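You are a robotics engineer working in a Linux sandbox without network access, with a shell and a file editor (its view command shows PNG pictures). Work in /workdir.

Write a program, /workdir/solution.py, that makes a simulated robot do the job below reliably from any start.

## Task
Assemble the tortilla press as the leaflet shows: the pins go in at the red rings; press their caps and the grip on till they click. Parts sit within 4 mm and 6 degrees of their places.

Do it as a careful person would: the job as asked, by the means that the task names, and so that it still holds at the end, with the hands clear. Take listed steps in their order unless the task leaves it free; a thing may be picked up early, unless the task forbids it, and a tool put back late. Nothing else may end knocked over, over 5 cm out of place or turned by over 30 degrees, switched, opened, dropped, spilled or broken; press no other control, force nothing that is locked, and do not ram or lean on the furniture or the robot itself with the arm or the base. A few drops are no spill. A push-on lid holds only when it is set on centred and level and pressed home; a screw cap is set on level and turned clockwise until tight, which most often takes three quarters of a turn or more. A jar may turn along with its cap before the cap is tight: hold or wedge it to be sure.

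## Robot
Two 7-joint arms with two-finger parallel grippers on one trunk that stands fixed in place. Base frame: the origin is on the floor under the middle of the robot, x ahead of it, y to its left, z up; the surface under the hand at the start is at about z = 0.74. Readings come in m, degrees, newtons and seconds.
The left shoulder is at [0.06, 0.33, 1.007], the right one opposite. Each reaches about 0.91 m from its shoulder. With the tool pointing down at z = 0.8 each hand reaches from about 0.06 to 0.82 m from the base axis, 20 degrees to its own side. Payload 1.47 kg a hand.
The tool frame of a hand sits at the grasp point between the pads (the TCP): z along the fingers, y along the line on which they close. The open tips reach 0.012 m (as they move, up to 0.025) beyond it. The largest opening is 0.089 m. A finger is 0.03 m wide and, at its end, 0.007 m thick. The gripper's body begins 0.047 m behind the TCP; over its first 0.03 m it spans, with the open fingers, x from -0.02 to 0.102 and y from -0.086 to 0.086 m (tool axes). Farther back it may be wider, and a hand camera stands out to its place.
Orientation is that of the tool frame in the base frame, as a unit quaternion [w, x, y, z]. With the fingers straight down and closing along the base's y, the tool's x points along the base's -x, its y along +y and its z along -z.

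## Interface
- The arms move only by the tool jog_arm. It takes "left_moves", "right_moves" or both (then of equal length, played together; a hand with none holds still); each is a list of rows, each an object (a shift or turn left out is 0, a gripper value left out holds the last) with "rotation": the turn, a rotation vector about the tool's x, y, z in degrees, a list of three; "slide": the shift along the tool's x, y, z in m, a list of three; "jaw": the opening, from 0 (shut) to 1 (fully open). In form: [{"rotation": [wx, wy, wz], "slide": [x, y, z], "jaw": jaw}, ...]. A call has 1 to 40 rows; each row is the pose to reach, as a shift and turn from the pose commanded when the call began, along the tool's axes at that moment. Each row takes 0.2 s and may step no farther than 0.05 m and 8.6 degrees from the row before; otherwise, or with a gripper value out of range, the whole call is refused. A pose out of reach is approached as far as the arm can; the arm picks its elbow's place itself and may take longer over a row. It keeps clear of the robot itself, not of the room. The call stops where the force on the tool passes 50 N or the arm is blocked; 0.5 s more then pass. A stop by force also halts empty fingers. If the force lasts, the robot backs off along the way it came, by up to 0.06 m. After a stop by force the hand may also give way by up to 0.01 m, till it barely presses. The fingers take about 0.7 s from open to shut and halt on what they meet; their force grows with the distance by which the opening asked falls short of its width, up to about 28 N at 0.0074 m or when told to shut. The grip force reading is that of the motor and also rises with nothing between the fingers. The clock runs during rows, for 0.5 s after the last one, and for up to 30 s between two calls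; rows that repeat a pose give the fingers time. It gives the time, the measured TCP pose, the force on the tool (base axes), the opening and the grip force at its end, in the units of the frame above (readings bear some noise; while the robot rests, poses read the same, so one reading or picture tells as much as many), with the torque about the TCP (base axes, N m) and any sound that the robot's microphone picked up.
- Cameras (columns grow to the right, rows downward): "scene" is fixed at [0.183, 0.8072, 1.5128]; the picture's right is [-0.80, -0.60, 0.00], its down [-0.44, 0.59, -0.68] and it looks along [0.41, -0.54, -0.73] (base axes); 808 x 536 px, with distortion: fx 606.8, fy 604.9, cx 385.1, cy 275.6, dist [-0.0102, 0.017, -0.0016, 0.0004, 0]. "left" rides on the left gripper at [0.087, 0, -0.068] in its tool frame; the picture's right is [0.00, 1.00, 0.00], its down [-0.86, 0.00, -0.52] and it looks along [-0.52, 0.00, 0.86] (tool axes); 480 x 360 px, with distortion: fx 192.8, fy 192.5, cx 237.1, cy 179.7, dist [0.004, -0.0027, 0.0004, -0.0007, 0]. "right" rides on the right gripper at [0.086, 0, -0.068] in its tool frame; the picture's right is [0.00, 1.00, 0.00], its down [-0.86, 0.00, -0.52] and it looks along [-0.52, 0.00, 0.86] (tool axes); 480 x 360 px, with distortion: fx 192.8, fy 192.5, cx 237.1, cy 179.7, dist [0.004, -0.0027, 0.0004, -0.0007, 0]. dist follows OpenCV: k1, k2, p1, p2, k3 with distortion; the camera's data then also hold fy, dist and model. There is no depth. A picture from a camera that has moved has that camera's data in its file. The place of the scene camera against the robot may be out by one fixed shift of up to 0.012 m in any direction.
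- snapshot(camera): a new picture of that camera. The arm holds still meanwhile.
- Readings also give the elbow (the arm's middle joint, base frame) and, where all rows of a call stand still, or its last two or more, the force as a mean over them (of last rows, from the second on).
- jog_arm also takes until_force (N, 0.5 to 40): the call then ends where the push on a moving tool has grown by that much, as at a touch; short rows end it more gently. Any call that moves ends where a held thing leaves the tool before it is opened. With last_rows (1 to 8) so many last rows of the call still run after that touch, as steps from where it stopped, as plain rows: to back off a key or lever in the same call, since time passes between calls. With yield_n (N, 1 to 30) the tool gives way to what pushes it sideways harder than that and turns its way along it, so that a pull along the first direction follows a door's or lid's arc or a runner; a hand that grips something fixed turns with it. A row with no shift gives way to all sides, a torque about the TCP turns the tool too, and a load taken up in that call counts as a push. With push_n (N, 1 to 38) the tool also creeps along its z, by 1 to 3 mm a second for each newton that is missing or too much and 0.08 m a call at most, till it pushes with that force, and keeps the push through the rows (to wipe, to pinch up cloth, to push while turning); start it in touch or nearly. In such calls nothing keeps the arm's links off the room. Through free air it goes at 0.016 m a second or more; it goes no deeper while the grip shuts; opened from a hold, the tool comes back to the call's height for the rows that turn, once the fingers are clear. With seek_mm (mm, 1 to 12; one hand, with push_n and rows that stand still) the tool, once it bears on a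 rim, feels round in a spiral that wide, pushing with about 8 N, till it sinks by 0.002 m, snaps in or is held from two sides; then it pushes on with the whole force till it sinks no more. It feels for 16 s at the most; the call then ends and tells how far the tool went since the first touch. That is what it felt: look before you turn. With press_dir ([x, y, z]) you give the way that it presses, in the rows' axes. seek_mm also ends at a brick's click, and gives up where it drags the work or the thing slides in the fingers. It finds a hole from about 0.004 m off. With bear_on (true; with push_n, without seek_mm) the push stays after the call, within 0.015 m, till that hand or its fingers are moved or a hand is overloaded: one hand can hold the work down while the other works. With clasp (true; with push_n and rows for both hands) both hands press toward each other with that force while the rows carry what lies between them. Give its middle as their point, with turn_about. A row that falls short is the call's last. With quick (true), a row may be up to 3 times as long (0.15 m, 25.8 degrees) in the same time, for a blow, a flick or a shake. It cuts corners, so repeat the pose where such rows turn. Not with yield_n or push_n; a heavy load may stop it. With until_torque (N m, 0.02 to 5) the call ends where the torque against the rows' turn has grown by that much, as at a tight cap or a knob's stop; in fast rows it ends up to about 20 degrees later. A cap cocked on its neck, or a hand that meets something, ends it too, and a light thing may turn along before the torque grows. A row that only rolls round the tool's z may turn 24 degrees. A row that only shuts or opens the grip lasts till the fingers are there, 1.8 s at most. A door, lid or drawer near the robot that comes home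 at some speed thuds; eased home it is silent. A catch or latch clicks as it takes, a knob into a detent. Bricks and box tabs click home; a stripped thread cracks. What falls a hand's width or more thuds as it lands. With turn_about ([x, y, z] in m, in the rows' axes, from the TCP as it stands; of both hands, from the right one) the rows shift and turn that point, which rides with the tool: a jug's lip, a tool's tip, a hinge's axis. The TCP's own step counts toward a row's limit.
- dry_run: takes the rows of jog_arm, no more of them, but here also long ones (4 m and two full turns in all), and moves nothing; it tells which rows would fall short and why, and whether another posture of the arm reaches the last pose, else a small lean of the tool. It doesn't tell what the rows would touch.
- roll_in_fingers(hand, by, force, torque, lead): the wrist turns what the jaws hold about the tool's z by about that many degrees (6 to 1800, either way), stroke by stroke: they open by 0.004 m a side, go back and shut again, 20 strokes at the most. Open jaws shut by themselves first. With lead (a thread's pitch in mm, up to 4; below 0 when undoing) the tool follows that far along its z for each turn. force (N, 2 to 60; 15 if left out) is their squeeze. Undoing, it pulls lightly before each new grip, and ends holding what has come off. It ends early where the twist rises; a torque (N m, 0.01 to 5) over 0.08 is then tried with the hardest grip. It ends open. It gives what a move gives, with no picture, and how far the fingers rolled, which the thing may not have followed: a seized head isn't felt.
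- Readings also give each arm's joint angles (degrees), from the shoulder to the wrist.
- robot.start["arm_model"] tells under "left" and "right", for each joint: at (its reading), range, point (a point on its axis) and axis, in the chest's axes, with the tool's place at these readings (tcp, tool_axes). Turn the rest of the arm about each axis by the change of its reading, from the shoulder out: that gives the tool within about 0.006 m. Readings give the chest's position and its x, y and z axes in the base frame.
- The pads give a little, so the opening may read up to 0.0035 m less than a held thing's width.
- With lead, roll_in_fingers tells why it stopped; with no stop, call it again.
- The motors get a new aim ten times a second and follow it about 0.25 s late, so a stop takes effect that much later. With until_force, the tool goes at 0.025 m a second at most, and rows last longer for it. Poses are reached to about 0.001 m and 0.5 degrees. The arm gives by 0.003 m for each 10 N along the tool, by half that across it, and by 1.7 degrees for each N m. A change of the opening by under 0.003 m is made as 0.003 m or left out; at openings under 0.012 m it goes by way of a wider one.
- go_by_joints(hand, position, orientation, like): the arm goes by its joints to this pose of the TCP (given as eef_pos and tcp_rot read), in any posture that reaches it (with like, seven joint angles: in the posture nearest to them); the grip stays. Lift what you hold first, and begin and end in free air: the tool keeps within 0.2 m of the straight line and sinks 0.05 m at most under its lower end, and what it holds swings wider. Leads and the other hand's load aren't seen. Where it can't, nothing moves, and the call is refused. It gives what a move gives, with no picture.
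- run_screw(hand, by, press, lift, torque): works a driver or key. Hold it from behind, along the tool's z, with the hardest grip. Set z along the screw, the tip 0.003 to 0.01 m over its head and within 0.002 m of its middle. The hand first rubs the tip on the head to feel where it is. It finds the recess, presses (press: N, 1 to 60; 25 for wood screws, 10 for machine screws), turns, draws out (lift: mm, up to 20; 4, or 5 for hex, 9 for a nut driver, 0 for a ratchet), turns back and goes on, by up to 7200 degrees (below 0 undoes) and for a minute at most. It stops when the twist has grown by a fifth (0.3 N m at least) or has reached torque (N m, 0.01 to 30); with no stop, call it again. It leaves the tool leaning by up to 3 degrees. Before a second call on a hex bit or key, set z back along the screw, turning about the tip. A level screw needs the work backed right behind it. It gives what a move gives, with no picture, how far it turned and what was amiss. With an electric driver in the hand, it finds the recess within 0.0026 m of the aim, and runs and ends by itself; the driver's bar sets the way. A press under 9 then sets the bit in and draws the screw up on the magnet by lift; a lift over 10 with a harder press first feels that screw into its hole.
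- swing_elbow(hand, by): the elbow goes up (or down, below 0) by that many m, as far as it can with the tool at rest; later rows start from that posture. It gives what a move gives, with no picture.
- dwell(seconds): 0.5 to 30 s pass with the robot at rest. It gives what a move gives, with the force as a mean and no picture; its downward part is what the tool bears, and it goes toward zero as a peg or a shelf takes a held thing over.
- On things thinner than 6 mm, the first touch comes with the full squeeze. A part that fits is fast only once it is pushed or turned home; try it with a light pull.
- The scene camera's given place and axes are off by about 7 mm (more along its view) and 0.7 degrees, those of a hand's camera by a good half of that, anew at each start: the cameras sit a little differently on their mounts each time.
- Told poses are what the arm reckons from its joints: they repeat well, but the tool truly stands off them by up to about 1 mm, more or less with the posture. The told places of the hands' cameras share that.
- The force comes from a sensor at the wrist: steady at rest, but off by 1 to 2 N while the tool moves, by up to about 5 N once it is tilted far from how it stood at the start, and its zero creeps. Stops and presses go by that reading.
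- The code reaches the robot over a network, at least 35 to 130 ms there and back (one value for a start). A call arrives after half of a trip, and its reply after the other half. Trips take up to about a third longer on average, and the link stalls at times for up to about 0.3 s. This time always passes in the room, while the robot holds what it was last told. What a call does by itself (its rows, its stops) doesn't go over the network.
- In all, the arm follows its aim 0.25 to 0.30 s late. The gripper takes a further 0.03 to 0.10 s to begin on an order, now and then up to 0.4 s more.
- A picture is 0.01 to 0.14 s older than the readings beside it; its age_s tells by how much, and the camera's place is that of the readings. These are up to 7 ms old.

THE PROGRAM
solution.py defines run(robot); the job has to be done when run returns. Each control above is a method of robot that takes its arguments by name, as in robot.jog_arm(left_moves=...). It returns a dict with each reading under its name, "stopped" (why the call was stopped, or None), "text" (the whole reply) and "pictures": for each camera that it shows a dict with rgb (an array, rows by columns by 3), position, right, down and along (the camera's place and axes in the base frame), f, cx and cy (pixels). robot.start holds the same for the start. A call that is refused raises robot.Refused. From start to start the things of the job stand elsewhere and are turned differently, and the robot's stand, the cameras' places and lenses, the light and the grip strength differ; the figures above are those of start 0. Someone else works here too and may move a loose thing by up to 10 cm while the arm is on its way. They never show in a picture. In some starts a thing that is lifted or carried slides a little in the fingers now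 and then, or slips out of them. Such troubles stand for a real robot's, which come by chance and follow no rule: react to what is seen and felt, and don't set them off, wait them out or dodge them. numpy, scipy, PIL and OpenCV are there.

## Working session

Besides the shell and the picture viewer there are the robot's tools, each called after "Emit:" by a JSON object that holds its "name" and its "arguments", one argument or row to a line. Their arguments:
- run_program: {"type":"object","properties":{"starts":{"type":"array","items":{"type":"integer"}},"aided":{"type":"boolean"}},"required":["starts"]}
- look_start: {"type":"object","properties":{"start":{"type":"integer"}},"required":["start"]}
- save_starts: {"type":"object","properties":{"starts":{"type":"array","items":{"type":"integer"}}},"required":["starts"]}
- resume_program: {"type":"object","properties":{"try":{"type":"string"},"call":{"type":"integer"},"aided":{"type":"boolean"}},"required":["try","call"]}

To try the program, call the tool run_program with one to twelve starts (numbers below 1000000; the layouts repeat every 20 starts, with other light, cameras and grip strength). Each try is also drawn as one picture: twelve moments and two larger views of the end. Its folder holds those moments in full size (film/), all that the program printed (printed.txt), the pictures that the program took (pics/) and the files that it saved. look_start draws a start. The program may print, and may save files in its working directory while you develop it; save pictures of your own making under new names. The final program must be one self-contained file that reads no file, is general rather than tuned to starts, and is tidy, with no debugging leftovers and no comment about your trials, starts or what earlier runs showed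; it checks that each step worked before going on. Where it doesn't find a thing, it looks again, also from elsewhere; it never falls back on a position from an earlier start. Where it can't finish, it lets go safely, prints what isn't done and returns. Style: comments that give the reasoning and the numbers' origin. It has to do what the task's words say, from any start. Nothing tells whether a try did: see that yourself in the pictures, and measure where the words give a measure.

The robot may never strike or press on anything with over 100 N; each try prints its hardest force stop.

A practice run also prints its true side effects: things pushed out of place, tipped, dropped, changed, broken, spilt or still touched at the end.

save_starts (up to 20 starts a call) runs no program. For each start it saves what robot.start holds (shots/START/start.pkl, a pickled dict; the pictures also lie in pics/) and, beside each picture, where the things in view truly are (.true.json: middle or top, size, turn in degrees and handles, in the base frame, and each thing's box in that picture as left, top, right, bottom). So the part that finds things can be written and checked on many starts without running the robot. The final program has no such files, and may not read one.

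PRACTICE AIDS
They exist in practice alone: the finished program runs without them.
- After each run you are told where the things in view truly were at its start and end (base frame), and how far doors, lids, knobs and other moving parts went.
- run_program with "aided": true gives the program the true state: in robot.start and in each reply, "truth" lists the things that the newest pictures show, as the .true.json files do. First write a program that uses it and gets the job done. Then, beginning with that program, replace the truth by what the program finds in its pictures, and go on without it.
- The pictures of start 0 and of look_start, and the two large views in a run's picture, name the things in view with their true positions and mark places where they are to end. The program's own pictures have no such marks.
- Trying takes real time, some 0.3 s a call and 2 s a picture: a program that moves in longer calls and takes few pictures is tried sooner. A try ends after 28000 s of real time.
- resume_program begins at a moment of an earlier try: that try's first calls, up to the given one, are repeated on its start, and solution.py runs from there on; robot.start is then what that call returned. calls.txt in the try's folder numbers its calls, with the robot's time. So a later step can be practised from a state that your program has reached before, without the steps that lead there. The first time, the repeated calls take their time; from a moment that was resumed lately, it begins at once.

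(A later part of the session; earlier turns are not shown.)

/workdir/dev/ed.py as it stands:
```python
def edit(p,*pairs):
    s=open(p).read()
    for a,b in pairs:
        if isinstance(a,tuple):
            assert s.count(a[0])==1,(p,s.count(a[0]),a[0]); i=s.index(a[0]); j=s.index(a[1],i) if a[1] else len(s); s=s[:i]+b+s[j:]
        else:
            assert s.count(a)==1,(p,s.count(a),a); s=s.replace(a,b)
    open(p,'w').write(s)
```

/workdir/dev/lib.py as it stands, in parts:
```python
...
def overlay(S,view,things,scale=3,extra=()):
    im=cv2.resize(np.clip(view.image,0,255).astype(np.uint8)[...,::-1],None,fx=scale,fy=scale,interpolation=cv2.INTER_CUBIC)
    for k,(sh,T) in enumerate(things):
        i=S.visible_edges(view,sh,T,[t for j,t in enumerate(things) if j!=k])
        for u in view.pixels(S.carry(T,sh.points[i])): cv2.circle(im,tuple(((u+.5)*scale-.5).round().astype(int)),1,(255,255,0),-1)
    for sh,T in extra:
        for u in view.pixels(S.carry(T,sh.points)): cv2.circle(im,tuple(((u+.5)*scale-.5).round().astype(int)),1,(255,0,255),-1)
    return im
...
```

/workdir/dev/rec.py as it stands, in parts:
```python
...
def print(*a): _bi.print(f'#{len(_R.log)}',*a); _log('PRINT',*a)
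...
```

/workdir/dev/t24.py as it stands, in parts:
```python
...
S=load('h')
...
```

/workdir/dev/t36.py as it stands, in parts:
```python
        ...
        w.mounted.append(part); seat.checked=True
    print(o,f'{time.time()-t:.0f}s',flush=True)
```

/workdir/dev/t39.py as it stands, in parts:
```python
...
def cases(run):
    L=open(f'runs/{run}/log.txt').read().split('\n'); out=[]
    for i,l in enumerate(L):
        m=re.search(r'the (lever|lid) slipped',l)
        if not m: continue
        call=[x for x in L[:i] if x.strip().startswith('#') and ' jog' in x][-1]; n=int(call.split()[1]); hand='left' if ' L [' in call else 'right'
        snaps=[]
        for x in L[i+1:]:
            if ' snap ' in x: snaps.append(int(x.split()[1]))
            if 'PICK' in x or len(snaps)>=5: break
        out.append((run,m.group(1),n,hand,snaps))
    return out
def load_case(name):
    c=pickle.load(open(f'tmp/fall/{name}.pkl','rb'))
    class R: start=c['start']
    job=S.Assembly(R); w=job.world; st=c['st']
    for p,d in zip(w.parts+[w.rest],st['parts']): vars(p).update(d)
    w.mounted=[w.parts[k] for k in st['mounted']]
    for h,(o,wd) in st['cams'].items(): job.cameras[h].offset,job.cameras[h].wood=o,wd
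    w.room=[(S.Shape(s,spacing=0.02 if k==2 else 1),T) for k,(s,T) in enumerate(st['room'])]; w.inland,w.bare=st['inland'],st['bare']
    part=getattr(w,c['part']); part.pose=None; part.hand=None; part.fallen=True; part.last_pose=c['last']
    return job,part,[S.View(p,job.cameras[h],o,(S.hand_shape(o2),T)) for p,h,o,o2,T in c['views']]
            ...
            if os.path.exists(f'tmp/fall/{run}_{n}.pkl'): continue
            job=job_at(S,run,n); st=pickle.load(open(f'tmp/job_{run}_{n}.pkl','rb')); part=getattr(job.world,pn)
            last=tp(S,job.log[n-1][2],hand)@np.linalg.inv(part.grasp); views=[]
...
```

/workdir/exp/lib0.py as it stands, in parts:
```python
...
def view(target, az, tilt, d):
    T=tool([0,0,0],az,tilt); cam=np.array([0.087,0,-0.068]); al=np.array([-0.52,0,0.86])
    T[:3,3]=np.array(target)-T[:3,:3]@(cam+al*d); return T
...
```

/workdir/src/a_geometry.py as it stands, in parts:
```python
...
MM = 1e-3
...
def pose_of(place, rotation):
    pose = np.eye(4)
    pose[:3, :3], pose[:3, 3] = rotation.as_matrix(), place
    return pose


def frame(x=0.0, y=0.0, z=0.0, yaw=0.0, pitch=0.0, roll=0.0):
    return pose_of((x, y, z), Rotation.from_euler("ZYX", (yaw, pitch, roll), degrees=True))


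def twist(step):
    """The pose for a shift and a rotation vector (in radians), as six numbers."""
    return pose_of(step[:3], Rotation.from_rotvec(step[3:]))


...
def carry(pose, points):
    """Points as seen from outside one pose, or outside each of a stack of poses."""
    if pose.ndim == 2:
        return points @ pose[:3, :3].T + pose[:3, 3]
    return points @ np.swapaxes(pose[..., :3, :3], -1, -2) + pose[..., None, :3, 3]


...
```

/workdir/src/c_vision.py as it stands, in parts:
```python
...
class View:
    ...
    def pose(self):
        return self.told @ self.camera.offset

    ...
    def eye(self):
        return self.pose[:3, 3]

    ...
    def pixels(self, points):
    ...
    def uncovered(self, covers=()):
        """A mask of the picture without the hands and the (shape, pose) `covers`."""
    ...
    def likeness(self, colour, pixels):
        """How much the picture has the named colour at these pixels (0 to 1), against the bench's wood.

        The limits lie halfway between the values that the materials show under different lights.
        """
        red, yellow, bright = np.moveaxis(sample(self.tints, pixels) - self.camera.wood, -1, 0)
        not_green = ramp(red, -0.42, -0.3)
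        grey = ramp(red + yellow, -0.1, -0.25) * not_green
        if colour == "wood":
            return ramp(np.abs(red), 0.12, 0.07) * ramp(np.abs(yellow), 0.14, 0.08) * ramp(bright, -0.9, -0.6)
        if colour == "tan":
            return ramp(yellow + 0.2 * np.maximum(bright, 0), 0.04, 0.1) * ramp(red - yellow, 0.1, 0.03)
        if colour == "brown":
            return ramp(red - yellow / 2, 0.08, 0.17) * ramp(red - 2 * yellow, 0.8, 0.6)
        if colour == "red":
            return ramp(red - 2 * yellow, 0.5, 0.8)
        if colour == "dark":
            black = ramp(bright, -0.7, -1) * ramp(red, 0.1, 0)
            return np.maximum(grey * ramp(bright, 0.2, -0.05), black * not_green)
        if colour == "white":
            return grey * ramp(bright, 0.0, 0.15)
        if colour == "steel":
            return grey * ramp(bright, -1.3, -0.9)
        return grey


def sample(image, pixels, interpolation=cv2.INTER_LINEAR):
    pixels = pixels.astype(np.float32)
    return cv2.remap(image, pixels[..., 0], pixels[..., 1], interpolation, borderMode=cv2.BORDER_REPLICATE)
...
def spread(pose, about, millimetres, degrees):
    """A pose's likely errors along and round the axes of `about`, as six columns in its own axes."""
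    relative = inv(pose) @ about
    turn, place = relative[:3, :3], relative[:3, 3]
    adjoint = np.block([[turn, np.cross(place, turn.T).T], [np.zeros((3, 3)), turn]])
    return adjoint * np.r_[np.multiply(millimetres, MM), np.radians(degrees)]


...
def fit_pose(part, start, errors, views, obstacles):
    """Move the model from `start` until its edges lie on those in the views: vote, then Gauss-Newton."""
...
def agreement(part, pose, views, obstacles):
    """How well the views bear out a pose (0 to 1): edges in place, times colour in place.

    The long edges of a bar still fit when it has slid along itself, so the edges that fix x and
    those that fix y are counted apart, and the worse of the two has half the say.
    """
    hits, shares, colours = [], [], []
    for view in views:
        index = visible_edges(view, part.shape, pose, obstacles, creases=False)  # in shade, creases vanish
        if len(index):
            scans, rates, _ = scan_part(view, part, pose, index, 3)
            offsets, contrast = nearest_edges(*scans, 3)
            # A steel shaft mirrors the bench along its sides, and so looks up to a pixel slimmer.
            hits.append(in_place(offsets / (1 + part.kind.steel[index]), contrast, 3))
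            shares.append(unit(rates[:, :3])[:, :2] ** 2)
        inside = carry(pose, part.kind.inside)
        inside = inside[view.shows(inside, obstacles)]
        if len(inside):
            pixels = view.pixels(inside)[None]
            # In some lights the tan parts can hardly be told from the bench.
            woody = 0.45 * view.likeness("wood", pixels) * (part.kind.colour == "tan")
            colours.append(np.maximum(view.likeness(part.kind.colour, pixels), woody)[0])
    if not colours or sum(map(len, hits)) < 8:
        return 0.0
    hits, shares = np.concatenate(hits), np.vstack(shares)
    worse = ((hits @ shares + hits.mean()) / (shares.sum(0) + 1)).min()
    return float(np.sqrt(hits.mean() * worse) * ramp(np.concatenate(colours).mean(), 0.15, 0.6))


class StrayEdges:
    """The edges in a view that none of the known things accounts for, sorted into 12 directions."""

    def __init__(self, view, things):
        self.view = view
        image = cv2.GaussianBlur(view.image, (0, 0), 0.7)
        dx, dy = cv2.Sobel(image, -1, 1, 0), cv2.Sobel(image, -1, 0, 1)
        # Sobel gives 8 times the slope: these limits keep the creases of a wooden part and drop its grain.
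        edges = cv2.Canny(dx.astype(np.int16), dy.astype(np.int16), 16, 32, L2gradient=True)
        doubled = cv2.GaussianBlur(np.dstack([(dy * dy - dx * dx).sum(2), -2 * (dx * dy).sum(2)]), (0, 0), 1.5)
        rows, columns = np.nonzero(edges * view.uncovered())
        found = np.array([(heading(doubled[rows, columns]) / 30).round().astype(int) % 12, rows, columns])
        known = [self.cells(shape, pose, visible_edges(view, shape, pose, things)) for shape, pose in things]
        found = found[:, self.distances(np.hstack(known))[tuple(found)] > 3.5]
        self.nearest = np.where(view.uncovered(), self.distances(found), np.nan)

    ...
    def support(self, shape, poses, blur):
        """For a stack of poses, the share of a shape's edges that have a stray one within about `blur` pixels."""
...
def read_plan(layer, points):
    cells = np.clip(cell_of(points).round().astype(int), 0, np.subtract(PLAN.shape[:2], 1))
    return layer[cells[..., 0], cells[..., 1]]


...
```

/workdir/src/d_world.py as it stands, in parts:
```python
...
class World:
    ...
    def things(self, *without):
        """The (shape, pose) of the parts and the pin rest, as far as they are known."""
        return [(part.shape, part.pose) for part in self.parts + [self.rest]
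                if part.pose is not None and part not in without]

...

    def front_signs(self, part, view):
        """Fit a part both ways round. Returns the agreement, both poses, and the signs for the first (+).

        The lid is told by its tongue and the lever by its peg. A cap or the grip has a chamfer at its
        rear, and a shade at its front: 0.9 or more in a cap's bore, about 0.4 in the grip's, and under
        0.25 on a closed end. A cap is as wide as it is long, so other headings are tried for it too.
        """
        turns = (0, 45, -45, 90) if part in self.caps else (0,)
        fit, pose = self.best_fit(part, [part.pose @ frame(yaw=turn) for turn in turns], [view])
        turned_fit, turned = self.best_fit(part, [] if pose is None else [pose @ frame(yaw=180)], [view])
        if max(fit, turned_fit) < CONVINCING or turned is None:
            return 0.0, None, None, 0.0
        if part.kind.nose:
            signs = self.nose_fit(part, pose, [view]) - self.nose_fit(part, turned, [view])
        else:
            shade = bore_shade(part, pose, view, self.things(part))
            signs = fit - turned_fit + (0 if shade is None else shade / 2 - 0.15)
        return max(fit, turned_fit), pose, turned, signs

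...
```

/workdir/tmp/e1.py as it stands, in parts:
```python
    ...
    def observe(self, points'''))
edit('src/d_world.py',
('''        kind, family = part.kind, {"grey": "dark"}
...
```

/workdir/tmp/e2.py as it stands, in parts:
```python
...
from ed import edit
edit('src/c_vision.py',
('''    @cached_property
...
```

View /workdir/tmp/a.png

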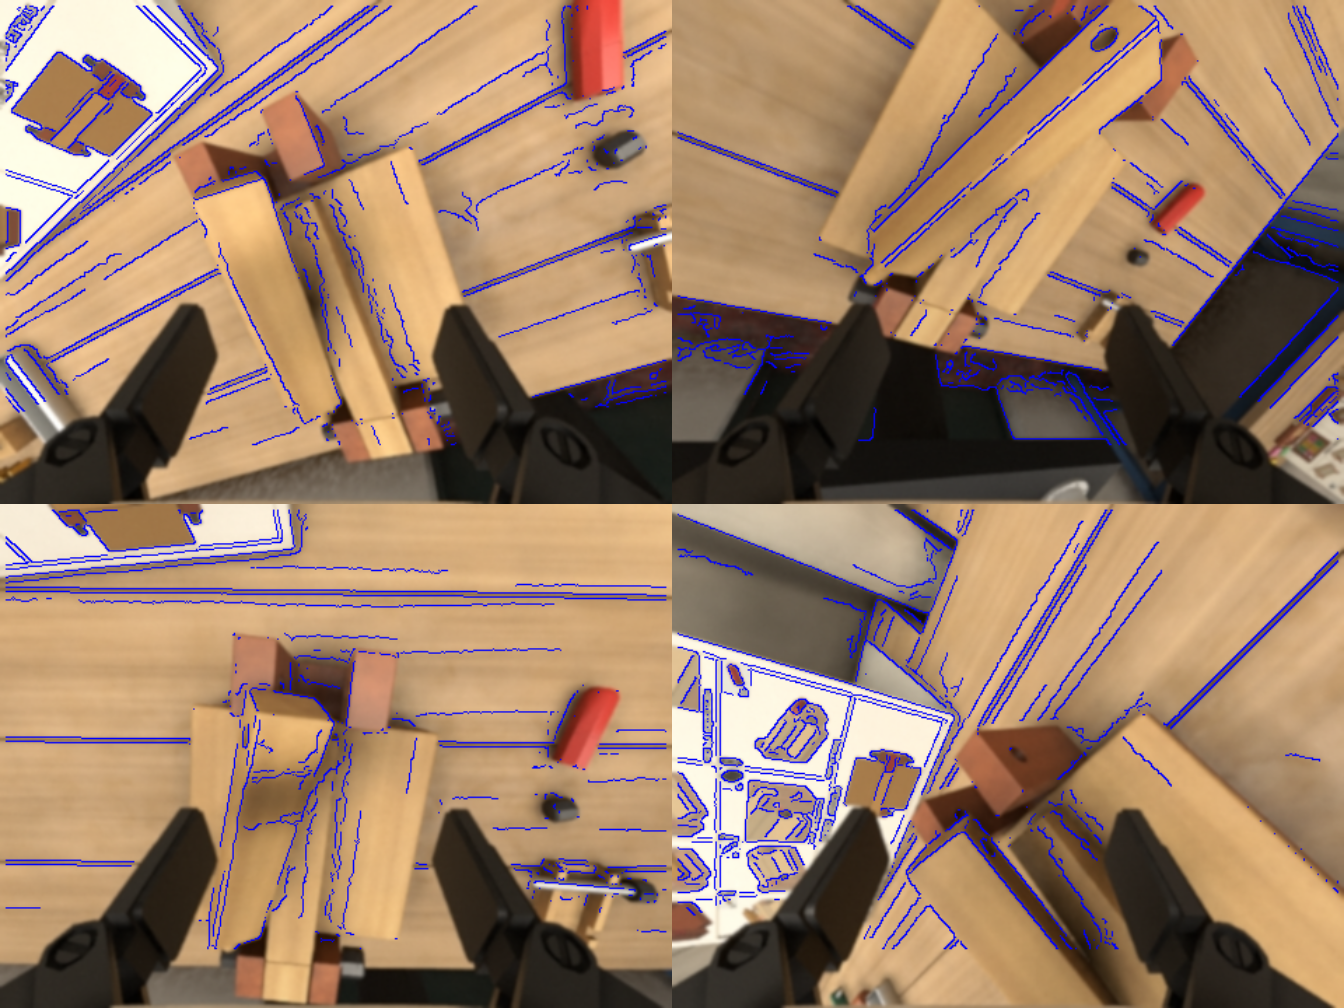

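```bash
cd /workdir && cat > tmp/e3.py <<'E'
import sys; sys.path.insert(0,'dev')
from ed import edit
edit('src/a_geometry.py',
('''    pose = np.eye(4)
    pose[:3, :3], pose[:3, 3] = rotation.as_matrix(), place
''','''    pose = np.tile(np.eye(4), (*np.shape(place)[:-1], 1, 1))
    pose[..., :3, :3], pose[..., :3, 3] = rotation.as_matrix(), place
'''),
('return pose_of(step[:3], Rotation.from_rotvec(step[3:]))','return pose_of(step[..., :3], Rotation.from_rotvec(step[..., 3:]))'))
edit('src/c_vision.py',
('''    """The edges in a view that none of the known things accounts for, sorted into 12 directions."""

    def __init__(self, view, things):''','''    """The edges of a colour in a view that none of the known things accounts for, sorted into 12 directions."""

    def __init__(self, view, colour, things):'''),
('''        rows, columns = np.nonzero(edges * view.uncovered())
''','''        pixels = np.dstack(np.meshgrid(np.arange(view.width), np.arange(view.height)))
        coloured = cv2.medianBlur((view.may_be(colour, pixels) > 0.4).astype(np.uint8), 5)
        rows, columns = np.nonzero(edges * view.uncovered() * cv2.dilate(coloured, np.ones((7, 7), np.uint8)))
'''),
('''        return grey


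def sample''','''        return grey

    def may_be(self, colour, pixels):
        """Like likeness, but in some lights the tan parts can hardly be told from the bench."""
        return np.maximum(self.likeness(colour, pixels), 0.45 * self.likeness("wood", pixels) * (colour == "tan"))


def sample'''),
(('            pixels = view.pixels(inside)[None]','    if not colours or'),'''            colours.append(view.may_be(part.kind.colour, view.pixels(inside)[None])[0])
'''))
edit('src/d_world.py',
('''    def front_signs(''','''    def tumble(self, part, views):
        """Find a part that fell and may lie in any tilt on something. Returns its agreement and pose.

        Poses are drawn round the one in which it was last known, each let down until it touches;
        the best of them breed ever more alike ones.
        """
        chance, others, relief = np.random.default_rng(0), self.things(part), self.relief(part)
        edges = [StrayEdges(view, part.kind.colour, others) for view in views]
        middle = frame(*(part.shape.low + part.shape.high) / 2)
        # A long part turns about its length more readily, and that moves its edges less.
        size = (part.shape.high - part.shape.low) ** 2
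        turns = 1 / np.sqrt(size.sum() - size)

        def offspring(parents, count, reach):
            steps = chance.normal(size=(count, 6)) * reach * np.r_[1, 1, 1, 2 * turns]
            return parents[np.arange(count) % len(parents)] @ middle @ twist(steps) @ inv(middle)

        def best(poses, count, blur):
            scores = np.concatenate([np.mean([e.support(part.shape, chunk, blur) for e in edges], 0) for chunk in np.array_split(poses, len(poses) // 2000 + 1)])
            order = np.argsort(-scores)[:count]
            return poses[order], scores[order]

        poses = offspring(part.last_pose[None], 60000, 0.035)
        points = carry(poses, np.vstack([part.shape.corners, part.kind.inside[::4]]))
        poses[:, 2, 3] += (read_plan(relief, points) - points[..., 2]).max(1)
        poses, scores = best(poses, 300, 6)
        for reach, blur, count in ((5, 6, 200), (4, 5, 150), (3, 4, 100), (3, 4, 80), (2, 3, 60), (2, 3, 40), (1, 2, 30), (1, 2, 20)):
            n = len(poses); k = 6000 // n
            young = offspring(poses, n * k, reach * MM); young[:n] = poses
            s = np.mean([e.support(part.shape, young, blur) for e in edges], 0).reshape(k, n)
            poses, scores = young.reshape(k, n, 4, 4)[s.argmax(0), np.arange(n)], s.max(0)
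            order = np.argsort(-scores)[:count]; poses, scores = poses[order], scores[order]
        return poses, scores

    def front_signs('''))
E
python tmp/e3.py; cat > dev/t40.py <<'E'
import sys; sys.path.insert(0,'dev')
from t39 import *
def e(T): return f"{(T[:3,3]*1000).round().astype(int).tolist()} ypr {S.Rotation.from_matrix(T[:3,:3]).as_euler('ZYX',degrees=True).round().astype(int).tolist()}"
ims=[]
for name in sys.argv[1:]:
    job,part,views=load_case(name); w=job.world; t=time.time(); views=views[:3]
    poses,scores=w.tumble(part,views); print(name,part.name,'last',e(part.last_pose),f'{time.time()-t:.0f}s'); res=[]
    for T,s in zip(poses[:8],scores):
        P=S.fit_pose(part,T,S.spread(T,T,(4,4,4),(4,4,4)),views,w.things(part)); a=S.agreement(part,P,views,w.things(part)); res.append((a,P)); print(f'   {s:.2f} {e(T)} -> {a:.2f} {e(P)}')
    a,P=max(res,key=lambda r:r[0])
    row=[overlay(S,v,[(part.shape,P)],1) for v in views]; row+=[row[0]*0]*(3-len(row)); cv2.putText(row[0],f'{name} {a:.2f}',(4,14),0,.5,(0,255,0),1); ims.append(np.hstack(row))
cv2.imwrite('tmp/a.png',np.vstack(ims))
E
ls tmp/fall; python dev/t40.py 015_start74_201 013_start58_265 013_start60_192 013_start61_42
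```

```text
011_start47_36.pkl
011_start47_47.pkl
012_start59_177.pkl
013_start54_39.pkl
013_start57_271.pkl
013_start58_265.pkl
013_start60_192.pkl
013_start61_42.pkl
013_start65_264.pkl
013_start65_53.pkl
014_start54_217.pkl
014_start62_288.pkl
014_start62_43.pkl
014_start63_264.pkl
015_start74_201.pkl
015_start79_180.pkl
015_start74_201 lever last [653, 176, 877] ypr [84, 0, 0] 6s
   0.66 [639, 209, 825] ypr [81, -27, -20] -> 0.56 [639, 209, 826] ypr [81, -27, -20]
   0.65 [639, 209, 827] ypr [83, -29, -20] -> 0.56 [639, 209, 826] ypr [81, -27, -19]
   0.65 [639, 209, 826] ypr [82, -27, -20] -> 0.55 [639, 209, 826] ypr [81, -27, -20]
   0.65 [639, 209, 826] ypr [83, -30, -21] -> 0.55 [639, 209, 826] ypr [81, -27, -20]
   0.65 [638, 209, 827] ypr [83, -31, -21] -> 0.57 [639, 209, 826] ypr [81, -27, -19]
   0.65 [640, 210, 826] ypr [83, -30, -21] -> 0.55 [639, 209, 826] ypr [81, -27, -20]
   0.65 [639, 209, 827] ypr [83, -30, -20] -> 0.57 [639, 209, 826] ypr [81, -27, -19]
   0.65 [639, 210, 827] ypr [83, -31, -20] -> 0.57 [639, 209, 826] ypr [81, -27, -19]
013_start58_265 lever last [610, 55, 875] ypr [-96, 0, 0] 6s
   0.79 [601, 21, 758] ypr [90, -89, 170] -> 0.54 [601, 22, 756] ypr [-103, -85, 3]
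   0.78 [601, 21, 758] ypr [53, -90, -153] -> 0.54 [601, 22, 757] ypr [-99, -87, -1]
   0.78 [602, 21, 758] ypr [111, -89, 149] -> 0.68 [601, 21, 757] ypr [-116, -89, 16]
   0.78 [602, 20, 759] ypr [66, -87, -166] -> 0.53 [601, 22, 757] ypr [-98, -86, -2]
   0.78 [600, 21, 758] ypr [115, -89, 145] -> 0.69 [601, 21, 757] ypr [-143, -90, 43]
   0.78 [601, 20, 759] ypr [66, -88, -166] -> 0.53 [601, 23, 757] ypr [-98, -85, -3]
   0.78 [601, 20, 758] ypr [73, -89, -173] -> 0.61 [601, 20, 759] ypr [84, -86, 175]
   0.78 [602, 20, 758] ypr [55, -88, -155] -> 0.65 [601, 21, 757] ypr [-104, -89, 4]
013_start60_192 lever last [620, 153, 876] ypr [-95, 2, 0] 6s
   0.66 [609, 105, 806] ypr [90, -89, 174] -> 0.62 [610, 105, 805] ypr [-106, -90, 10]
   0.66 [610, 105, 806] ypr [-54, -89, -43] -> 0.62 [610, 105, 805] ypr [-106, -90, 9]
   0.66 [610, 105, 805] ypr [19, -90, -115] -> 0.62 [610, 105, 805] ypr [-104, -90, 8]
   0.65 [612, 133, 806] ypr [85, 90, -179] -> 0.63 [613, 133, 806] ypr [74, 90, 171]
   0.65 [609, 105, 805] ypr [95, -89, 169] -> 0.62 [609, 105, 806] ypr [-116, -90, 19]
   0.64 [610, 105, 805] ypr [26, -89, -122] -> 0.62 [610, 105, 805] ypr [-105, -90, 9]
   0.64 [609, 105, 806] ypr [-174, -89, 78] -> 0.63 [610, 105, 806] ypr [-111, -90, 15]
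   0.64 [609, 106, 805] ypr [-62, -89, -34] -> 0.60 [609, 105, 806] ypr [-112, -90, 15]
013_start61_42 lid last [573, 171, 874] ypr [-29, 0, 0] 5s
   0.71 [582, 225, 765] ypr [-14, -1, -13] -> 0.78 [581, 225, 764] ypr [-14, -1, -13]
   0.70 [581, 225, 765] ypr [-14, -2, -13] -> 0.78 [581, 225, 764] ypr [-14, -1, -13]
   0.70 [582, 225, 763] ypr [-14, -1, -13] -> 0.78 [581, 225, 764] ypr [-14, -1, -13]
   0.70 [582, 226, 764] ypr [-14, -2, -13] -> 0.78 [581, 225, 764] ypr [-14, -1, -13]
   0.70 [581, 225, 764] ypr [-14, -1, -13] -> 0.78 [581, 225, 764] ypr [-14, -1, -13]
   0.70 [582, 226, 763] ypr [-14, -2, -13] -> 0.78 [581, 225, 764] ypr [-14, -1, -13]
   0.70 [582, 225, 764] ypr [-14, -2, -13] -> 0.78 [581, 225, 764] ypr [-14, -1, -13]
   0.70 [581, 225, 764] ypr [-14, -1, -13] -> 0.78 [581, 225, 764] ypr [-14, -1, -13]
```

View /workdir/tmp/a.png

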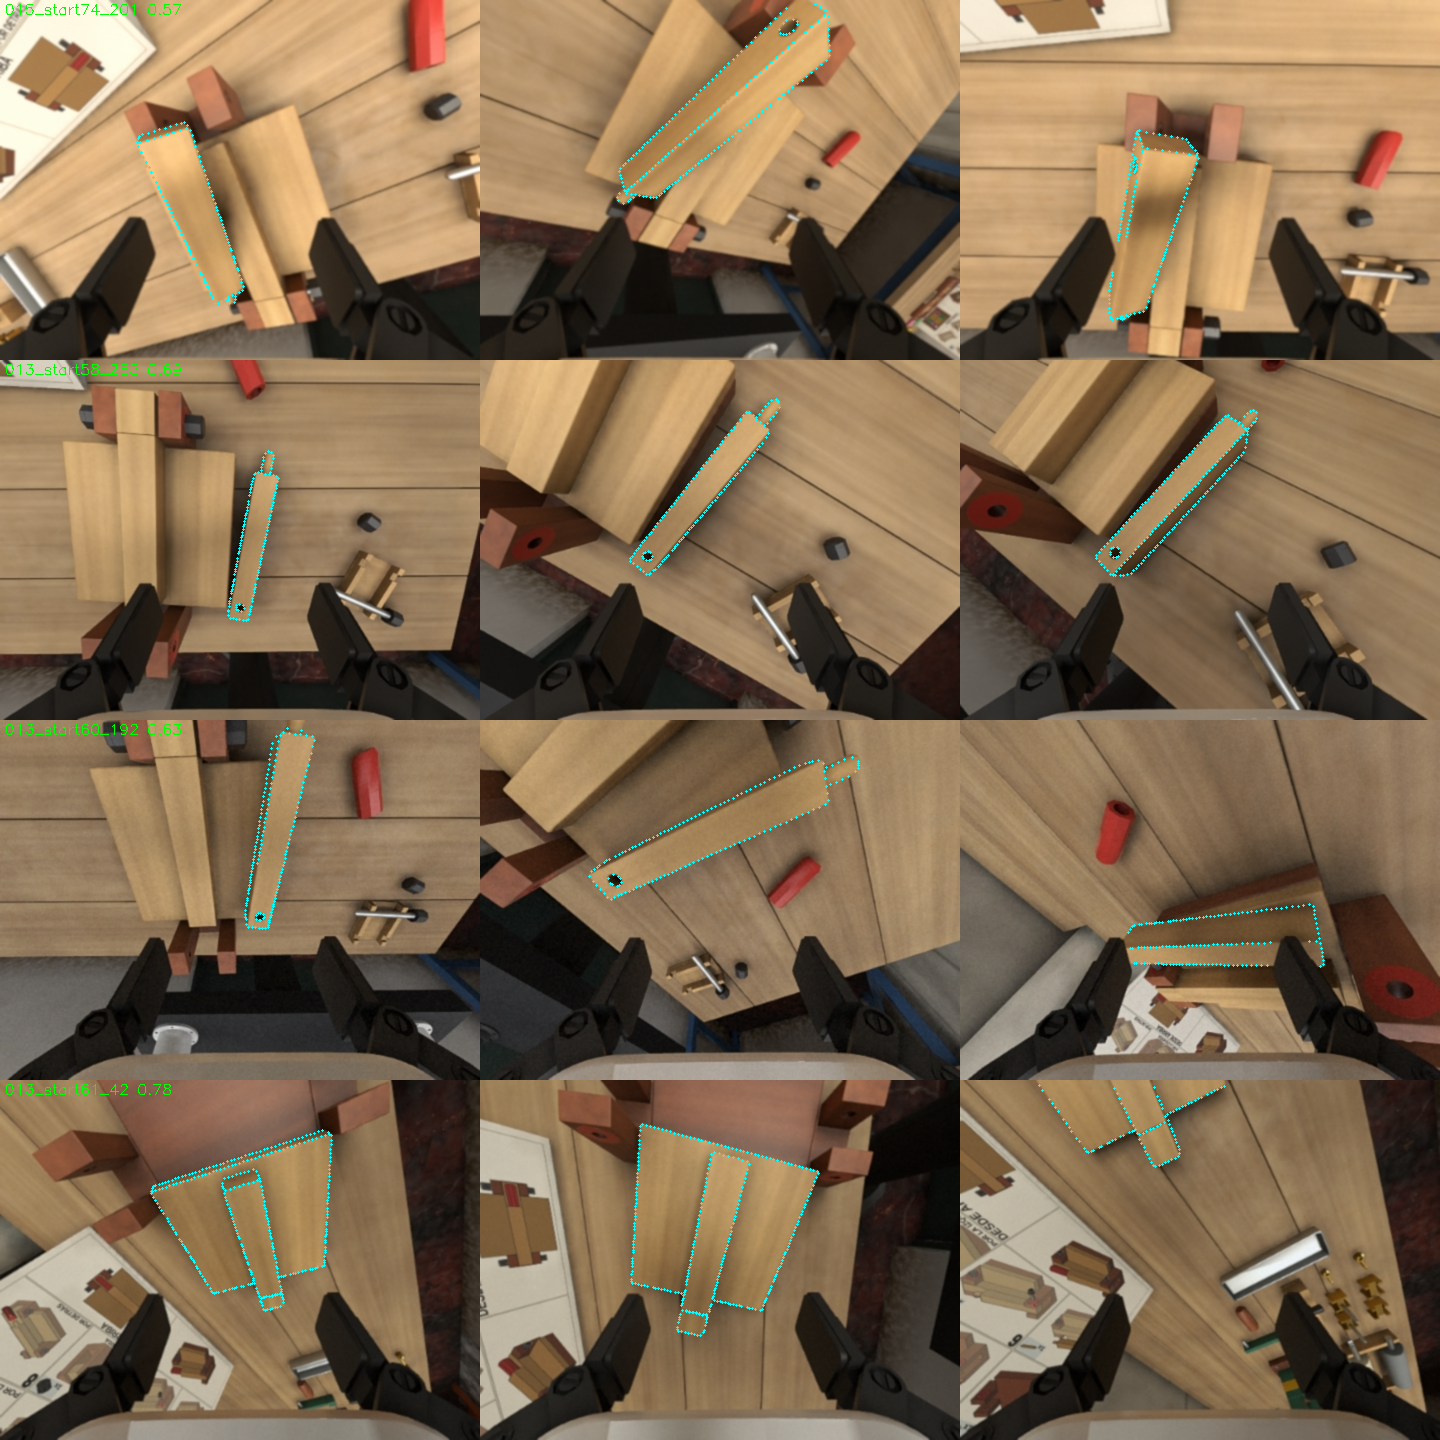

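```bash
cd /workdir && sed -i 's/for T,s in zip(poses\[:8\],scores):/for T,s in zip(poses[:20:4],scores[::4]):/' dev/t40.py && python dev/t40.py 011_start47_36 011_start47_47 012_start59_177 013_start54_39 013_start57_271 013_start65_264 013_start65_53 014_start54_217 014_start62_288 014_start62_43 014_start63_264 015_start79_180 | awk 'NR%6==1||NR%6==2||NR%6==0'; sed -i "s/the (lever|lid) slipped/the (lever|lid|pin|cap|grip) slipped/; s/part=getattr(job.world,pn)$/part=next(p for p in job.world.parts if p.name==pn and p.pose is None and p.fallen); pn=job.world.parts.index(part)/; s/part=getattr(w,c\['part'\]);/part=getattr(w,c['part']) if isinstance(c['part'],str) else w.parts[c['part']];/" dev/t39.py; grep -n "getattr" dev/t39.py | cut -c1-200
```

```text
011_start47_36 lid last [621, 482, 832] ypr [-19, 0, 0] 2s
   0.76 [622, 482, 739] ypr [-19, 0, 0] -> 0.84 [622, 482, 739] ypr [-19, 0, 0]
   0.73 [622, 482, 739] ypr [-20, 0, 2] -> 0.80 [622, 482, 739] ypr [-19, 0, 1]
011_start47_47 lid last [624, 482, 775] ypr [-20, 0, 0] 6s
   0.66 [622, 482, 738] ypr [-19, 1, 0] -> 0.55 [623, 483, 739] ypr [-20, 0, 0]
   0.66 [623, 482, 739] ypr [-20, 0, -1] -> 0.59 [623, 482, 740] ypr [-20, 0, 0]
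012_start59_177 lever last [635, -44, 825] ypr [-92, 0, 0] 4s
   0.89 [626, -52, 767] ypr [82, 0, 180] -> 0.72 [627, -52, 767] ypr [82, -2, 180]
   0.88 [626, -52, 740] ypr [-98, 0, 3] -> 0.73 [627, -51, 739] ypr [-98, 2, 0]
013_start54_39 lid last [576, 447, 815] ypr [-94, 0, 0] 5s
   0.76 [575, 446, 740] ypr [-95, 0, 0] -> 0.73 [575, 447, 740] ypr [-95, 0, 0]
   0.75 [574, 447, 740] ypr [-95, 0, 0] -> 0.73 [575, 447, 740] ypr [-95, 0, 0]
013_start57_271 lever last [621, 16, 800] ypr [-87, 0, 0] 6s
   0.81 [617, 49, 767] ypr [89, -1, 179] -> 0.69 [617, 49, 767] ypr [89, 1, 180]
   0.79 [617, 49, 767] ypr [89, -1, 180] -> 0.66 [617, 49, 767] ypr [89, 0, 180]
013_start65_264 lever last [736, 115, 823] ypr [-95, 0, 0] 5s
   0.88 [735, 120, 765] ypr [86, 0, 177] -> 0.69 [736, 120, 765] ypr [86, -2, 179]
   0.86 [737, 120, 740] ypr [-95, 0, 2] -> 0.71 [737, 121, 738] ypr [-94, 2, 1]
013_start65_53 lid last [574, 550, 817] ypr [1, 0, 0] 6s
   0.78 [575, 551, 740] ypr [1, 0, 0] -> 0.67 [576, 551, 739] ypr [1, 0, 0]
   0.77 [576, 551, 740] ypr [1, 0, -1] -> 0.67 [576, 551, 739] ypr [1, 0, 0]
014_start54_217 lever last [712, 9, 858] ypr [-86, 0, 0] 6s
   0.91 [710, 12, 740] ypr [-86, 1, 0] -> 0.79 [710, 12, 740] ypr [-85, 1, 0]
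   0.88 [710, 12, 740] ypr [-86, 1, 1] -> 0.79 [710, 12, 740] ypr [-86, 1, 0]
014_start62_288 lever last [612, 65, 876] ypr [-82, -2, 0] 6s
   0.81 [618, 2, 740] ypr [-82, -2, 0] -> 0.60 [619, 3, 739] ypr [-82, 0, 0]
   0.79 [619, 3, 768] ypr [98, 3, 180] -> 0.58 [619, 2, 767] ypr [98, 1, -180]
014_start62_43 lid last [667, 409, 802] ypr [61, 0, 0] 6s
   0.79 [666, 410, 741] ypr [60, 0, 1] -> 0.67 [666, 410, 741] ypr [60, 0, 0]
   0.78 [666, 410, 741] ypr [60, 0, -1] -> 0.67 [666, 410, 741] ypr [60, 0, 0]
014_start63_264 lever last [659, -118, 791] ypr [-94, -1, 0] 6s
   0.84 [660, -117, 741] ypr [-93, 1, -1] -> 0.54 [659, -118, 740] ypr [-93, -1, 0]
   0.83 [660, -117, 740] ypr [-93, 1, -2] -> 0.65 [659, -117, 740] ypr [-94, 2, 0]
015_start79_180 lever last [636, -45, 806] ypr [-92, 0, 0] 5s
   0.86 [632, -49, 767] ypr [78, 2, 180] -> 0.77 [631, -49, 767] ypr [78, 2, -180]
   0.82 [631, -49, 768] ypr [78, 1, -179] -> 0.77 [631, -49, 767] ypr [78, 2, -180]
24:    part=getattr(w,c['part']) if isinstance(c['part'],str) else w.parts[c['part']]; part.pose=None; part.hand=None; part.fallen=True; part.last_pose=c['last']
```

```bash
cd /workdir && (timeout 560 python dev/t39.py 013_start54 013_start57 013_start58 013_start62 013_start63 014_start64 > tmp/o1.txt 2>&1 &) ; timeout 560 python dev/t39.py 013_start65 014_start54 014_start57 014_start62 014_start63 2>&1 | tail -30; sleep 5; cat tmp/o1.txt
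```

```text
013_start65 4 107 [111, 115, 120, 128] [494. -34. 874.]
013_start65 5 334 [338, 342, 347, 352] [548. -38. 835.]
013_start65 7 434 [437, 440, 444, 448, 451] [504. 278. 885.]
013_start65 3 515 [518, 522, 527, 532, 533] [749. 142. 889.]
014_start54 6 137 [140, 144, 149, 154, 159] [511.  93. 887.]
014_start54 5 295 [299, 303, 311, 320] [ 490. -142.  829.]
014_start54 7 405 [409, 413, 419, 425, 430] [624. -63. 869.]
014_start54 3 496 [500, 504, 509, 515, 520] [703. -70. 822.]
014_start57 4 84 [87, 91, 96, 101, 115] [658.  53. 886.]
013_start54 4 101 [104, 112, 117, 122, 126] [503. 208. 887.]
013_start57 4 80 [84, 88, 93, 99] [ 559. -174.  805.]
013_start57 6 176 [179, 183, 188, 194, 199] [ 670. -168.  885.]
013_start58 4 70 [74, 78, 83, 88] [ 547. -197.  825.]
013_start58 6 175 [178, 182, 187, 193, 198] [684. -92. 885.]
013_start62 1 41 [45, 48, 52, 57, 61] [667. 409. 804.]
013_start62 4 98 [102, 106, 111, 117] [ 549. -141.  847.]
013_start62 6 267 [271, 275, 280, 286, 291] [703. -78. 868.]
013_start63 4 69 [73, 77, 82, 87] [ 477. -238.  808.]
013_start63 6 148 [151, 155, 160, 165, 170] [ 723. -108.  885.]
014_start64 6 126 [129, 133, 138, 144, 152] [ 663. -109.  886.]
```

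```bash
cd /workdir && pgrep -af "dev/t" ; ls tmp/fall | tr '\n' ' '; grep -n "def tumble" -A36 src/d_world.py | cut -c1-170; grep -n "last_place\|last_pose" src/*.py | cut -c1-160
```

```text
011_start47_36.pkl 011_start47_47.pkl 012_start59_177.pkl 013_start54_101.pkl 013_start54_39.pkl 013_start57_176.pkl 013_start57_271.pkl 013_start57_80.pkl 013_start58_175.pkl 013_start58_265.pkl 013_start58_70.pkl 013_start60_192.pkl 013_start61_42.pkl 013_start62_267.pkl 013_start62_41.pkl 013_start62_98.pkl 013_start63_148.pkl 013_start63_69.pkl 013_start65_107.pkl 013_start65_264.pkl 013_start65_334.pkl 013_start65_434.pkl 013_start65_515.pkl 013_start65_53.pkl 014_start54_137.pkl 014_start54_217.pkl 014_start54_295.pkl 014_start54_405.pkl 014_start54_496.pkl 014_start57_84.pkl 014_start62_288.pkl 014_start62_43.pkl 014_start63_264.pkl 014_start64_126.pkl 015_start74_201.pkl 015_start79_180.pkl 194:    def tumble(self, part, views):
195-        """Find a part that fell and may lie in any tilt on something. Returns its agreement and pose.
196-
197-        Poses are drawn round the one in which it was last known, each let down until it touches;
198-        the best of them breed ever more alike ones.
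199-        """
200-        chance, others, relief = np.random.default_rng(0), self.things(part), self.relief(part)
201-        edges = [StrayEdges(view, part.kind.colour, others) for view in views]
202-        middle = frame(*(part.shape.low + part.shape.high) / 2)
203-        # A long part turns about its length more readily, and that moves its edges less.
204-        size = (part.shape.high - part.shape.low) ** 2
205-        turns = 1 / np.sqrt(size.sum() - size)
206-
207-        def offspring(parents, count, reach):
208-            steps = chance.normal(size=(count, 6)) * reach * np.r_[1, 1, 1, 2 * turns]
209-            return parents[np.arange(count) % len(parents)] @ middle @ twist(steps) @ inv(middle)
210-
211-        def best(poses, count, blur):
212-            scores = np.concatenate([np.mean([e.support(part.shape, chunk, blur) for e in edges], 0) for chunk in np.array_split(poses, len(poses) // 2000 + 1)])
213-            order = np.argsort(-scores)[:count]
214-            return poses[order], scores[order]
215-
216-        poses = offspring(part.last_pose[None], 60000, 0.035)
217-        points = carry(poses, np.vstack([part.shape.corners, part.kind.inside[::4]]))
218-        poses[:, 2, 3] += (read_plan(relief, points) - points[..., 2]).max(1)
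219-        poses, scores = best(poses, 300, 6)
220-        for reach, blur, count in ((5, 6, 200), (4, 5, 150), (3, 4, 100), (3, 4, 80), (2, 3, 60), (2, 3, 40), (1, 2, 30), (1, 2, 20)):
221-            n = len(poses); k = 6000 // n
222-            young = offspring(poses, n * k, reach * MM); young[:n] = poses
223-            s = np.mean([e.support(part.shape, young, blur) for e in edges], 0).reshape(k, n)
224-            poses, scores = young.reshape(k, n, 4, 4)[s.argmax(0), np.arange(n)], s.max(0)
225-            order = np.argsort(-scores)[:count]; poses, scores = poses[order], scores[order]
226-        return poses, scores
227-
228-    def front_signs(self, part, view):
229-        """Fit a part both ways round. Returns the agreement, both poses, and the signs for the first (+).
230-
src/b_parts.py:176:        self.pose = self.last_place = None
src/d_world.py:91:            moved.pose, moved.last_place = its_pose, its_pose[:2, 3]
src/d_world.py:216:        poses = offspring(part.last_pose[None], 60000, 0.035)
src/g_handler.py:217:        if part.last_place is not None:
src/g_handler.py:218:            around = rod([(10, 200)], 12, axis=2) + (*part.last_place, BENCH)
```

```bash
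cd /workdir && for f in 013_start65 014_start54 013_start57 013_start58 013_start62 013_start63 014_start64 014_start57 013_start54; do echo == $f; grep -E "slipped|FALLEN after" runs/$f/log.txt | cut -c1-110 | head -12; done
```

```text
== 013_start65
PRINT lid: the lid slipped out of the fingers
  FALLEN after [575.2, 550.6, 739.7] ypr [1.0, -0.0, -0.0] 0.6
PRINT lid's pin: the pin slipped out of the fingers
  FALLEN after [494.3, -42.5, 751.0] ypr [86.0, -15.0, -1.0] 0.54
PRINT lever: the lever slipped out of the fingers
  FALLEN after [736.7, 120.2, 739.0] ypr [-94.0, 1.0, 0.0] 0.65
PRINT lever's pin: the pin slipped out of the fingers
  FALLEN after [522.4, -40.4, 753.1] ypr [43.0, -15.0, -15.0] 0.61
PRINT lever's pin's cap: the cap slipped out of the fingers
  FALLEN after [504.4, 279.0, 855.0] ypr [95.0, -0.0, 0.0] 0.6
PRINT grip: the grip slipped out of the fingers
  FALLEN after [644.8, 170.4, 753.2] ypr [163.0, -0.0, -11.0] 0.65
== 014_start54
PRINT lid's pin's cap: the cap slipped out of the fingers
  FALLEN after [574.8, 49.2, 751.0] ypr [5.0, 1.0, -0.0] 0.61
PRINT lever: the lever slipped out of the fingers
  FALLEN after [710.2, 11.9, 740.1] ypr [-85.0, 1.0, -0.0] 0.77
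PRINT lever's pin: the pin slipped out of the fingers
  FALLEN after [490.0, -135.9, 758.9] ypr [85.0, -0.0, 0.0] 0.57
PRINT lever's pin's cap: the cap slipped out of the fingers
  FALLEN after [623.5, -61.7, 750.2] ypr [101.0, -1.0, 1.0] 0.64
PRINT grip: the grip slipped out of the fingers
  FALLEN after [654.0, -53.6, 753.4] ypr [175.0, 0.0, 17.0] 0.7
== 013_start57
PRINT lid's pin: the pin slipped out of the fingers
  FALLEN after [544.4, -204.9, 751.0] ypr [-108.0, 3.0, 0.0] 0.58
PRINT lid's pin's cap: the cap slipped out of the fingers
  FALLEN after [598.9, -78.1, 750.0] ypr [120.0, 6.0, 1.0] 0.59
PRINT lever: the lever slipped out of the fingers
  FALLEN after [617.1, 48.5, 740.0] ypr [-91.0, -1.0, 0.0] 0.76
== 013_start58
PRINT lid's pin: the pin slipped out of the fingers
  FALLEN after [546.0, -202.5, 756.1] ypr [67.0, -8.0, -28.0] 0.63
PRINT lid's pin's cap: the cap slipped out of the fingers
  FALLEN after [684.3, -91.3, 750.5] ypr [108.0, -0.0, 0.0] 0.59
PRINT lever: the lever slipped out of the fingers
  FALLEN after [603.7, 34.9, 746.8] ypr [-100.0, 9.0, -1.0] 0.34
  FALLEN after [602.9, 32.4, 748.1] ypr [-100.0, -15.0, -2.0] 0.36
  FALLEN after [602.8, 29.6, 743.5] ypr [-101.0, -16.0, 0.0] 0.3
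  FALLEN after [603.0, 29.7, 743.6] ypr [-100.0, -16.0, 0.0] 0.37
  FALLEN after [603.2, 29.5, 744.0] ypr [-100.0, -16.0, 0.0] 0.38
  FALLEN after [603.5, 34.9, 746.4] ypr [80.0, 6.0, -0.0] 0.29
== 013_start62
PRINT lid: the lid slipped out of the fingers
  FALLEN after [666.4, 409.1, 740.6] ypr [62.0, -0.0, 0.0] 0.63
PRINT lid's pin: the pin slipped out of the fingers
  FALLEN after [551.8, -159.2, 755.1] ypr [85.0, -6.0, -25.0] 0.4
PRINT lid's pin's cap: the cap slipped out of the fingers
  FALLEN after [650.4, -68.0, 750.9] ypr [172.0, -89.0, -104.0] 0.8
== 013_start63
PRINT lid's pin: the pin slipped out of the fingers
  FALLEN after [476.3, -241.3, 760.4] ypr [92.0, 3.0, -1.0] 0.58
PRINT lid's pin's cap: the cap slipped out of the fingers
  FALLEN after [710.9, -75.2, 751.4] ypr [-131.0, -89.0, -171.0] 0.68
== 014_start64
PRINT lid's pin's cap: the cap slipped out of the fingers
  FALLEN after [829.5, -25.9, 750.4] ypr [53.0, -0.0, 0.0] 0.72
== 014_start57
PRINT lid's pin: the pin slipped out of the fingers
  FALLEN after [665.0, 46.9, 751.9] ypr [49.0, 3.0, -1.0] 0.43
  FALLEN after [700.9, 67.5, 750.9] ypr [49.0, 3.0, 0.0] 0.59
  FALLEN after [735.0, 87.3, 750.9] ypr [49.0, 3.0, 0.0] 0.65
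PRINT lid's pin's cap: the cap slipped out of the fingers
  FALLEN after [640.4, -35.6, 750.4] ypr [105.0, 0.0, 0.0] 0.61
PRINT lever's pin: the pin slipped out of the fingers
  FALLEN after [842.2, 171.7, 738.3] ypr [90.0, -3.0, -11.0] 0.18
== 013_start54
PRINT lid: the lid slipped out of the fingers
  FALLEN after [575.0, 446.5, 740.6] ypr [-95.0, 0.0, -0.0] 0.67
PRINT lid's pin: the pin slipped out of the fingers
  FALLEN after [511.5, 293.0, 751.4] ypr [67.0, 5.0, 0.0] 0.58
```

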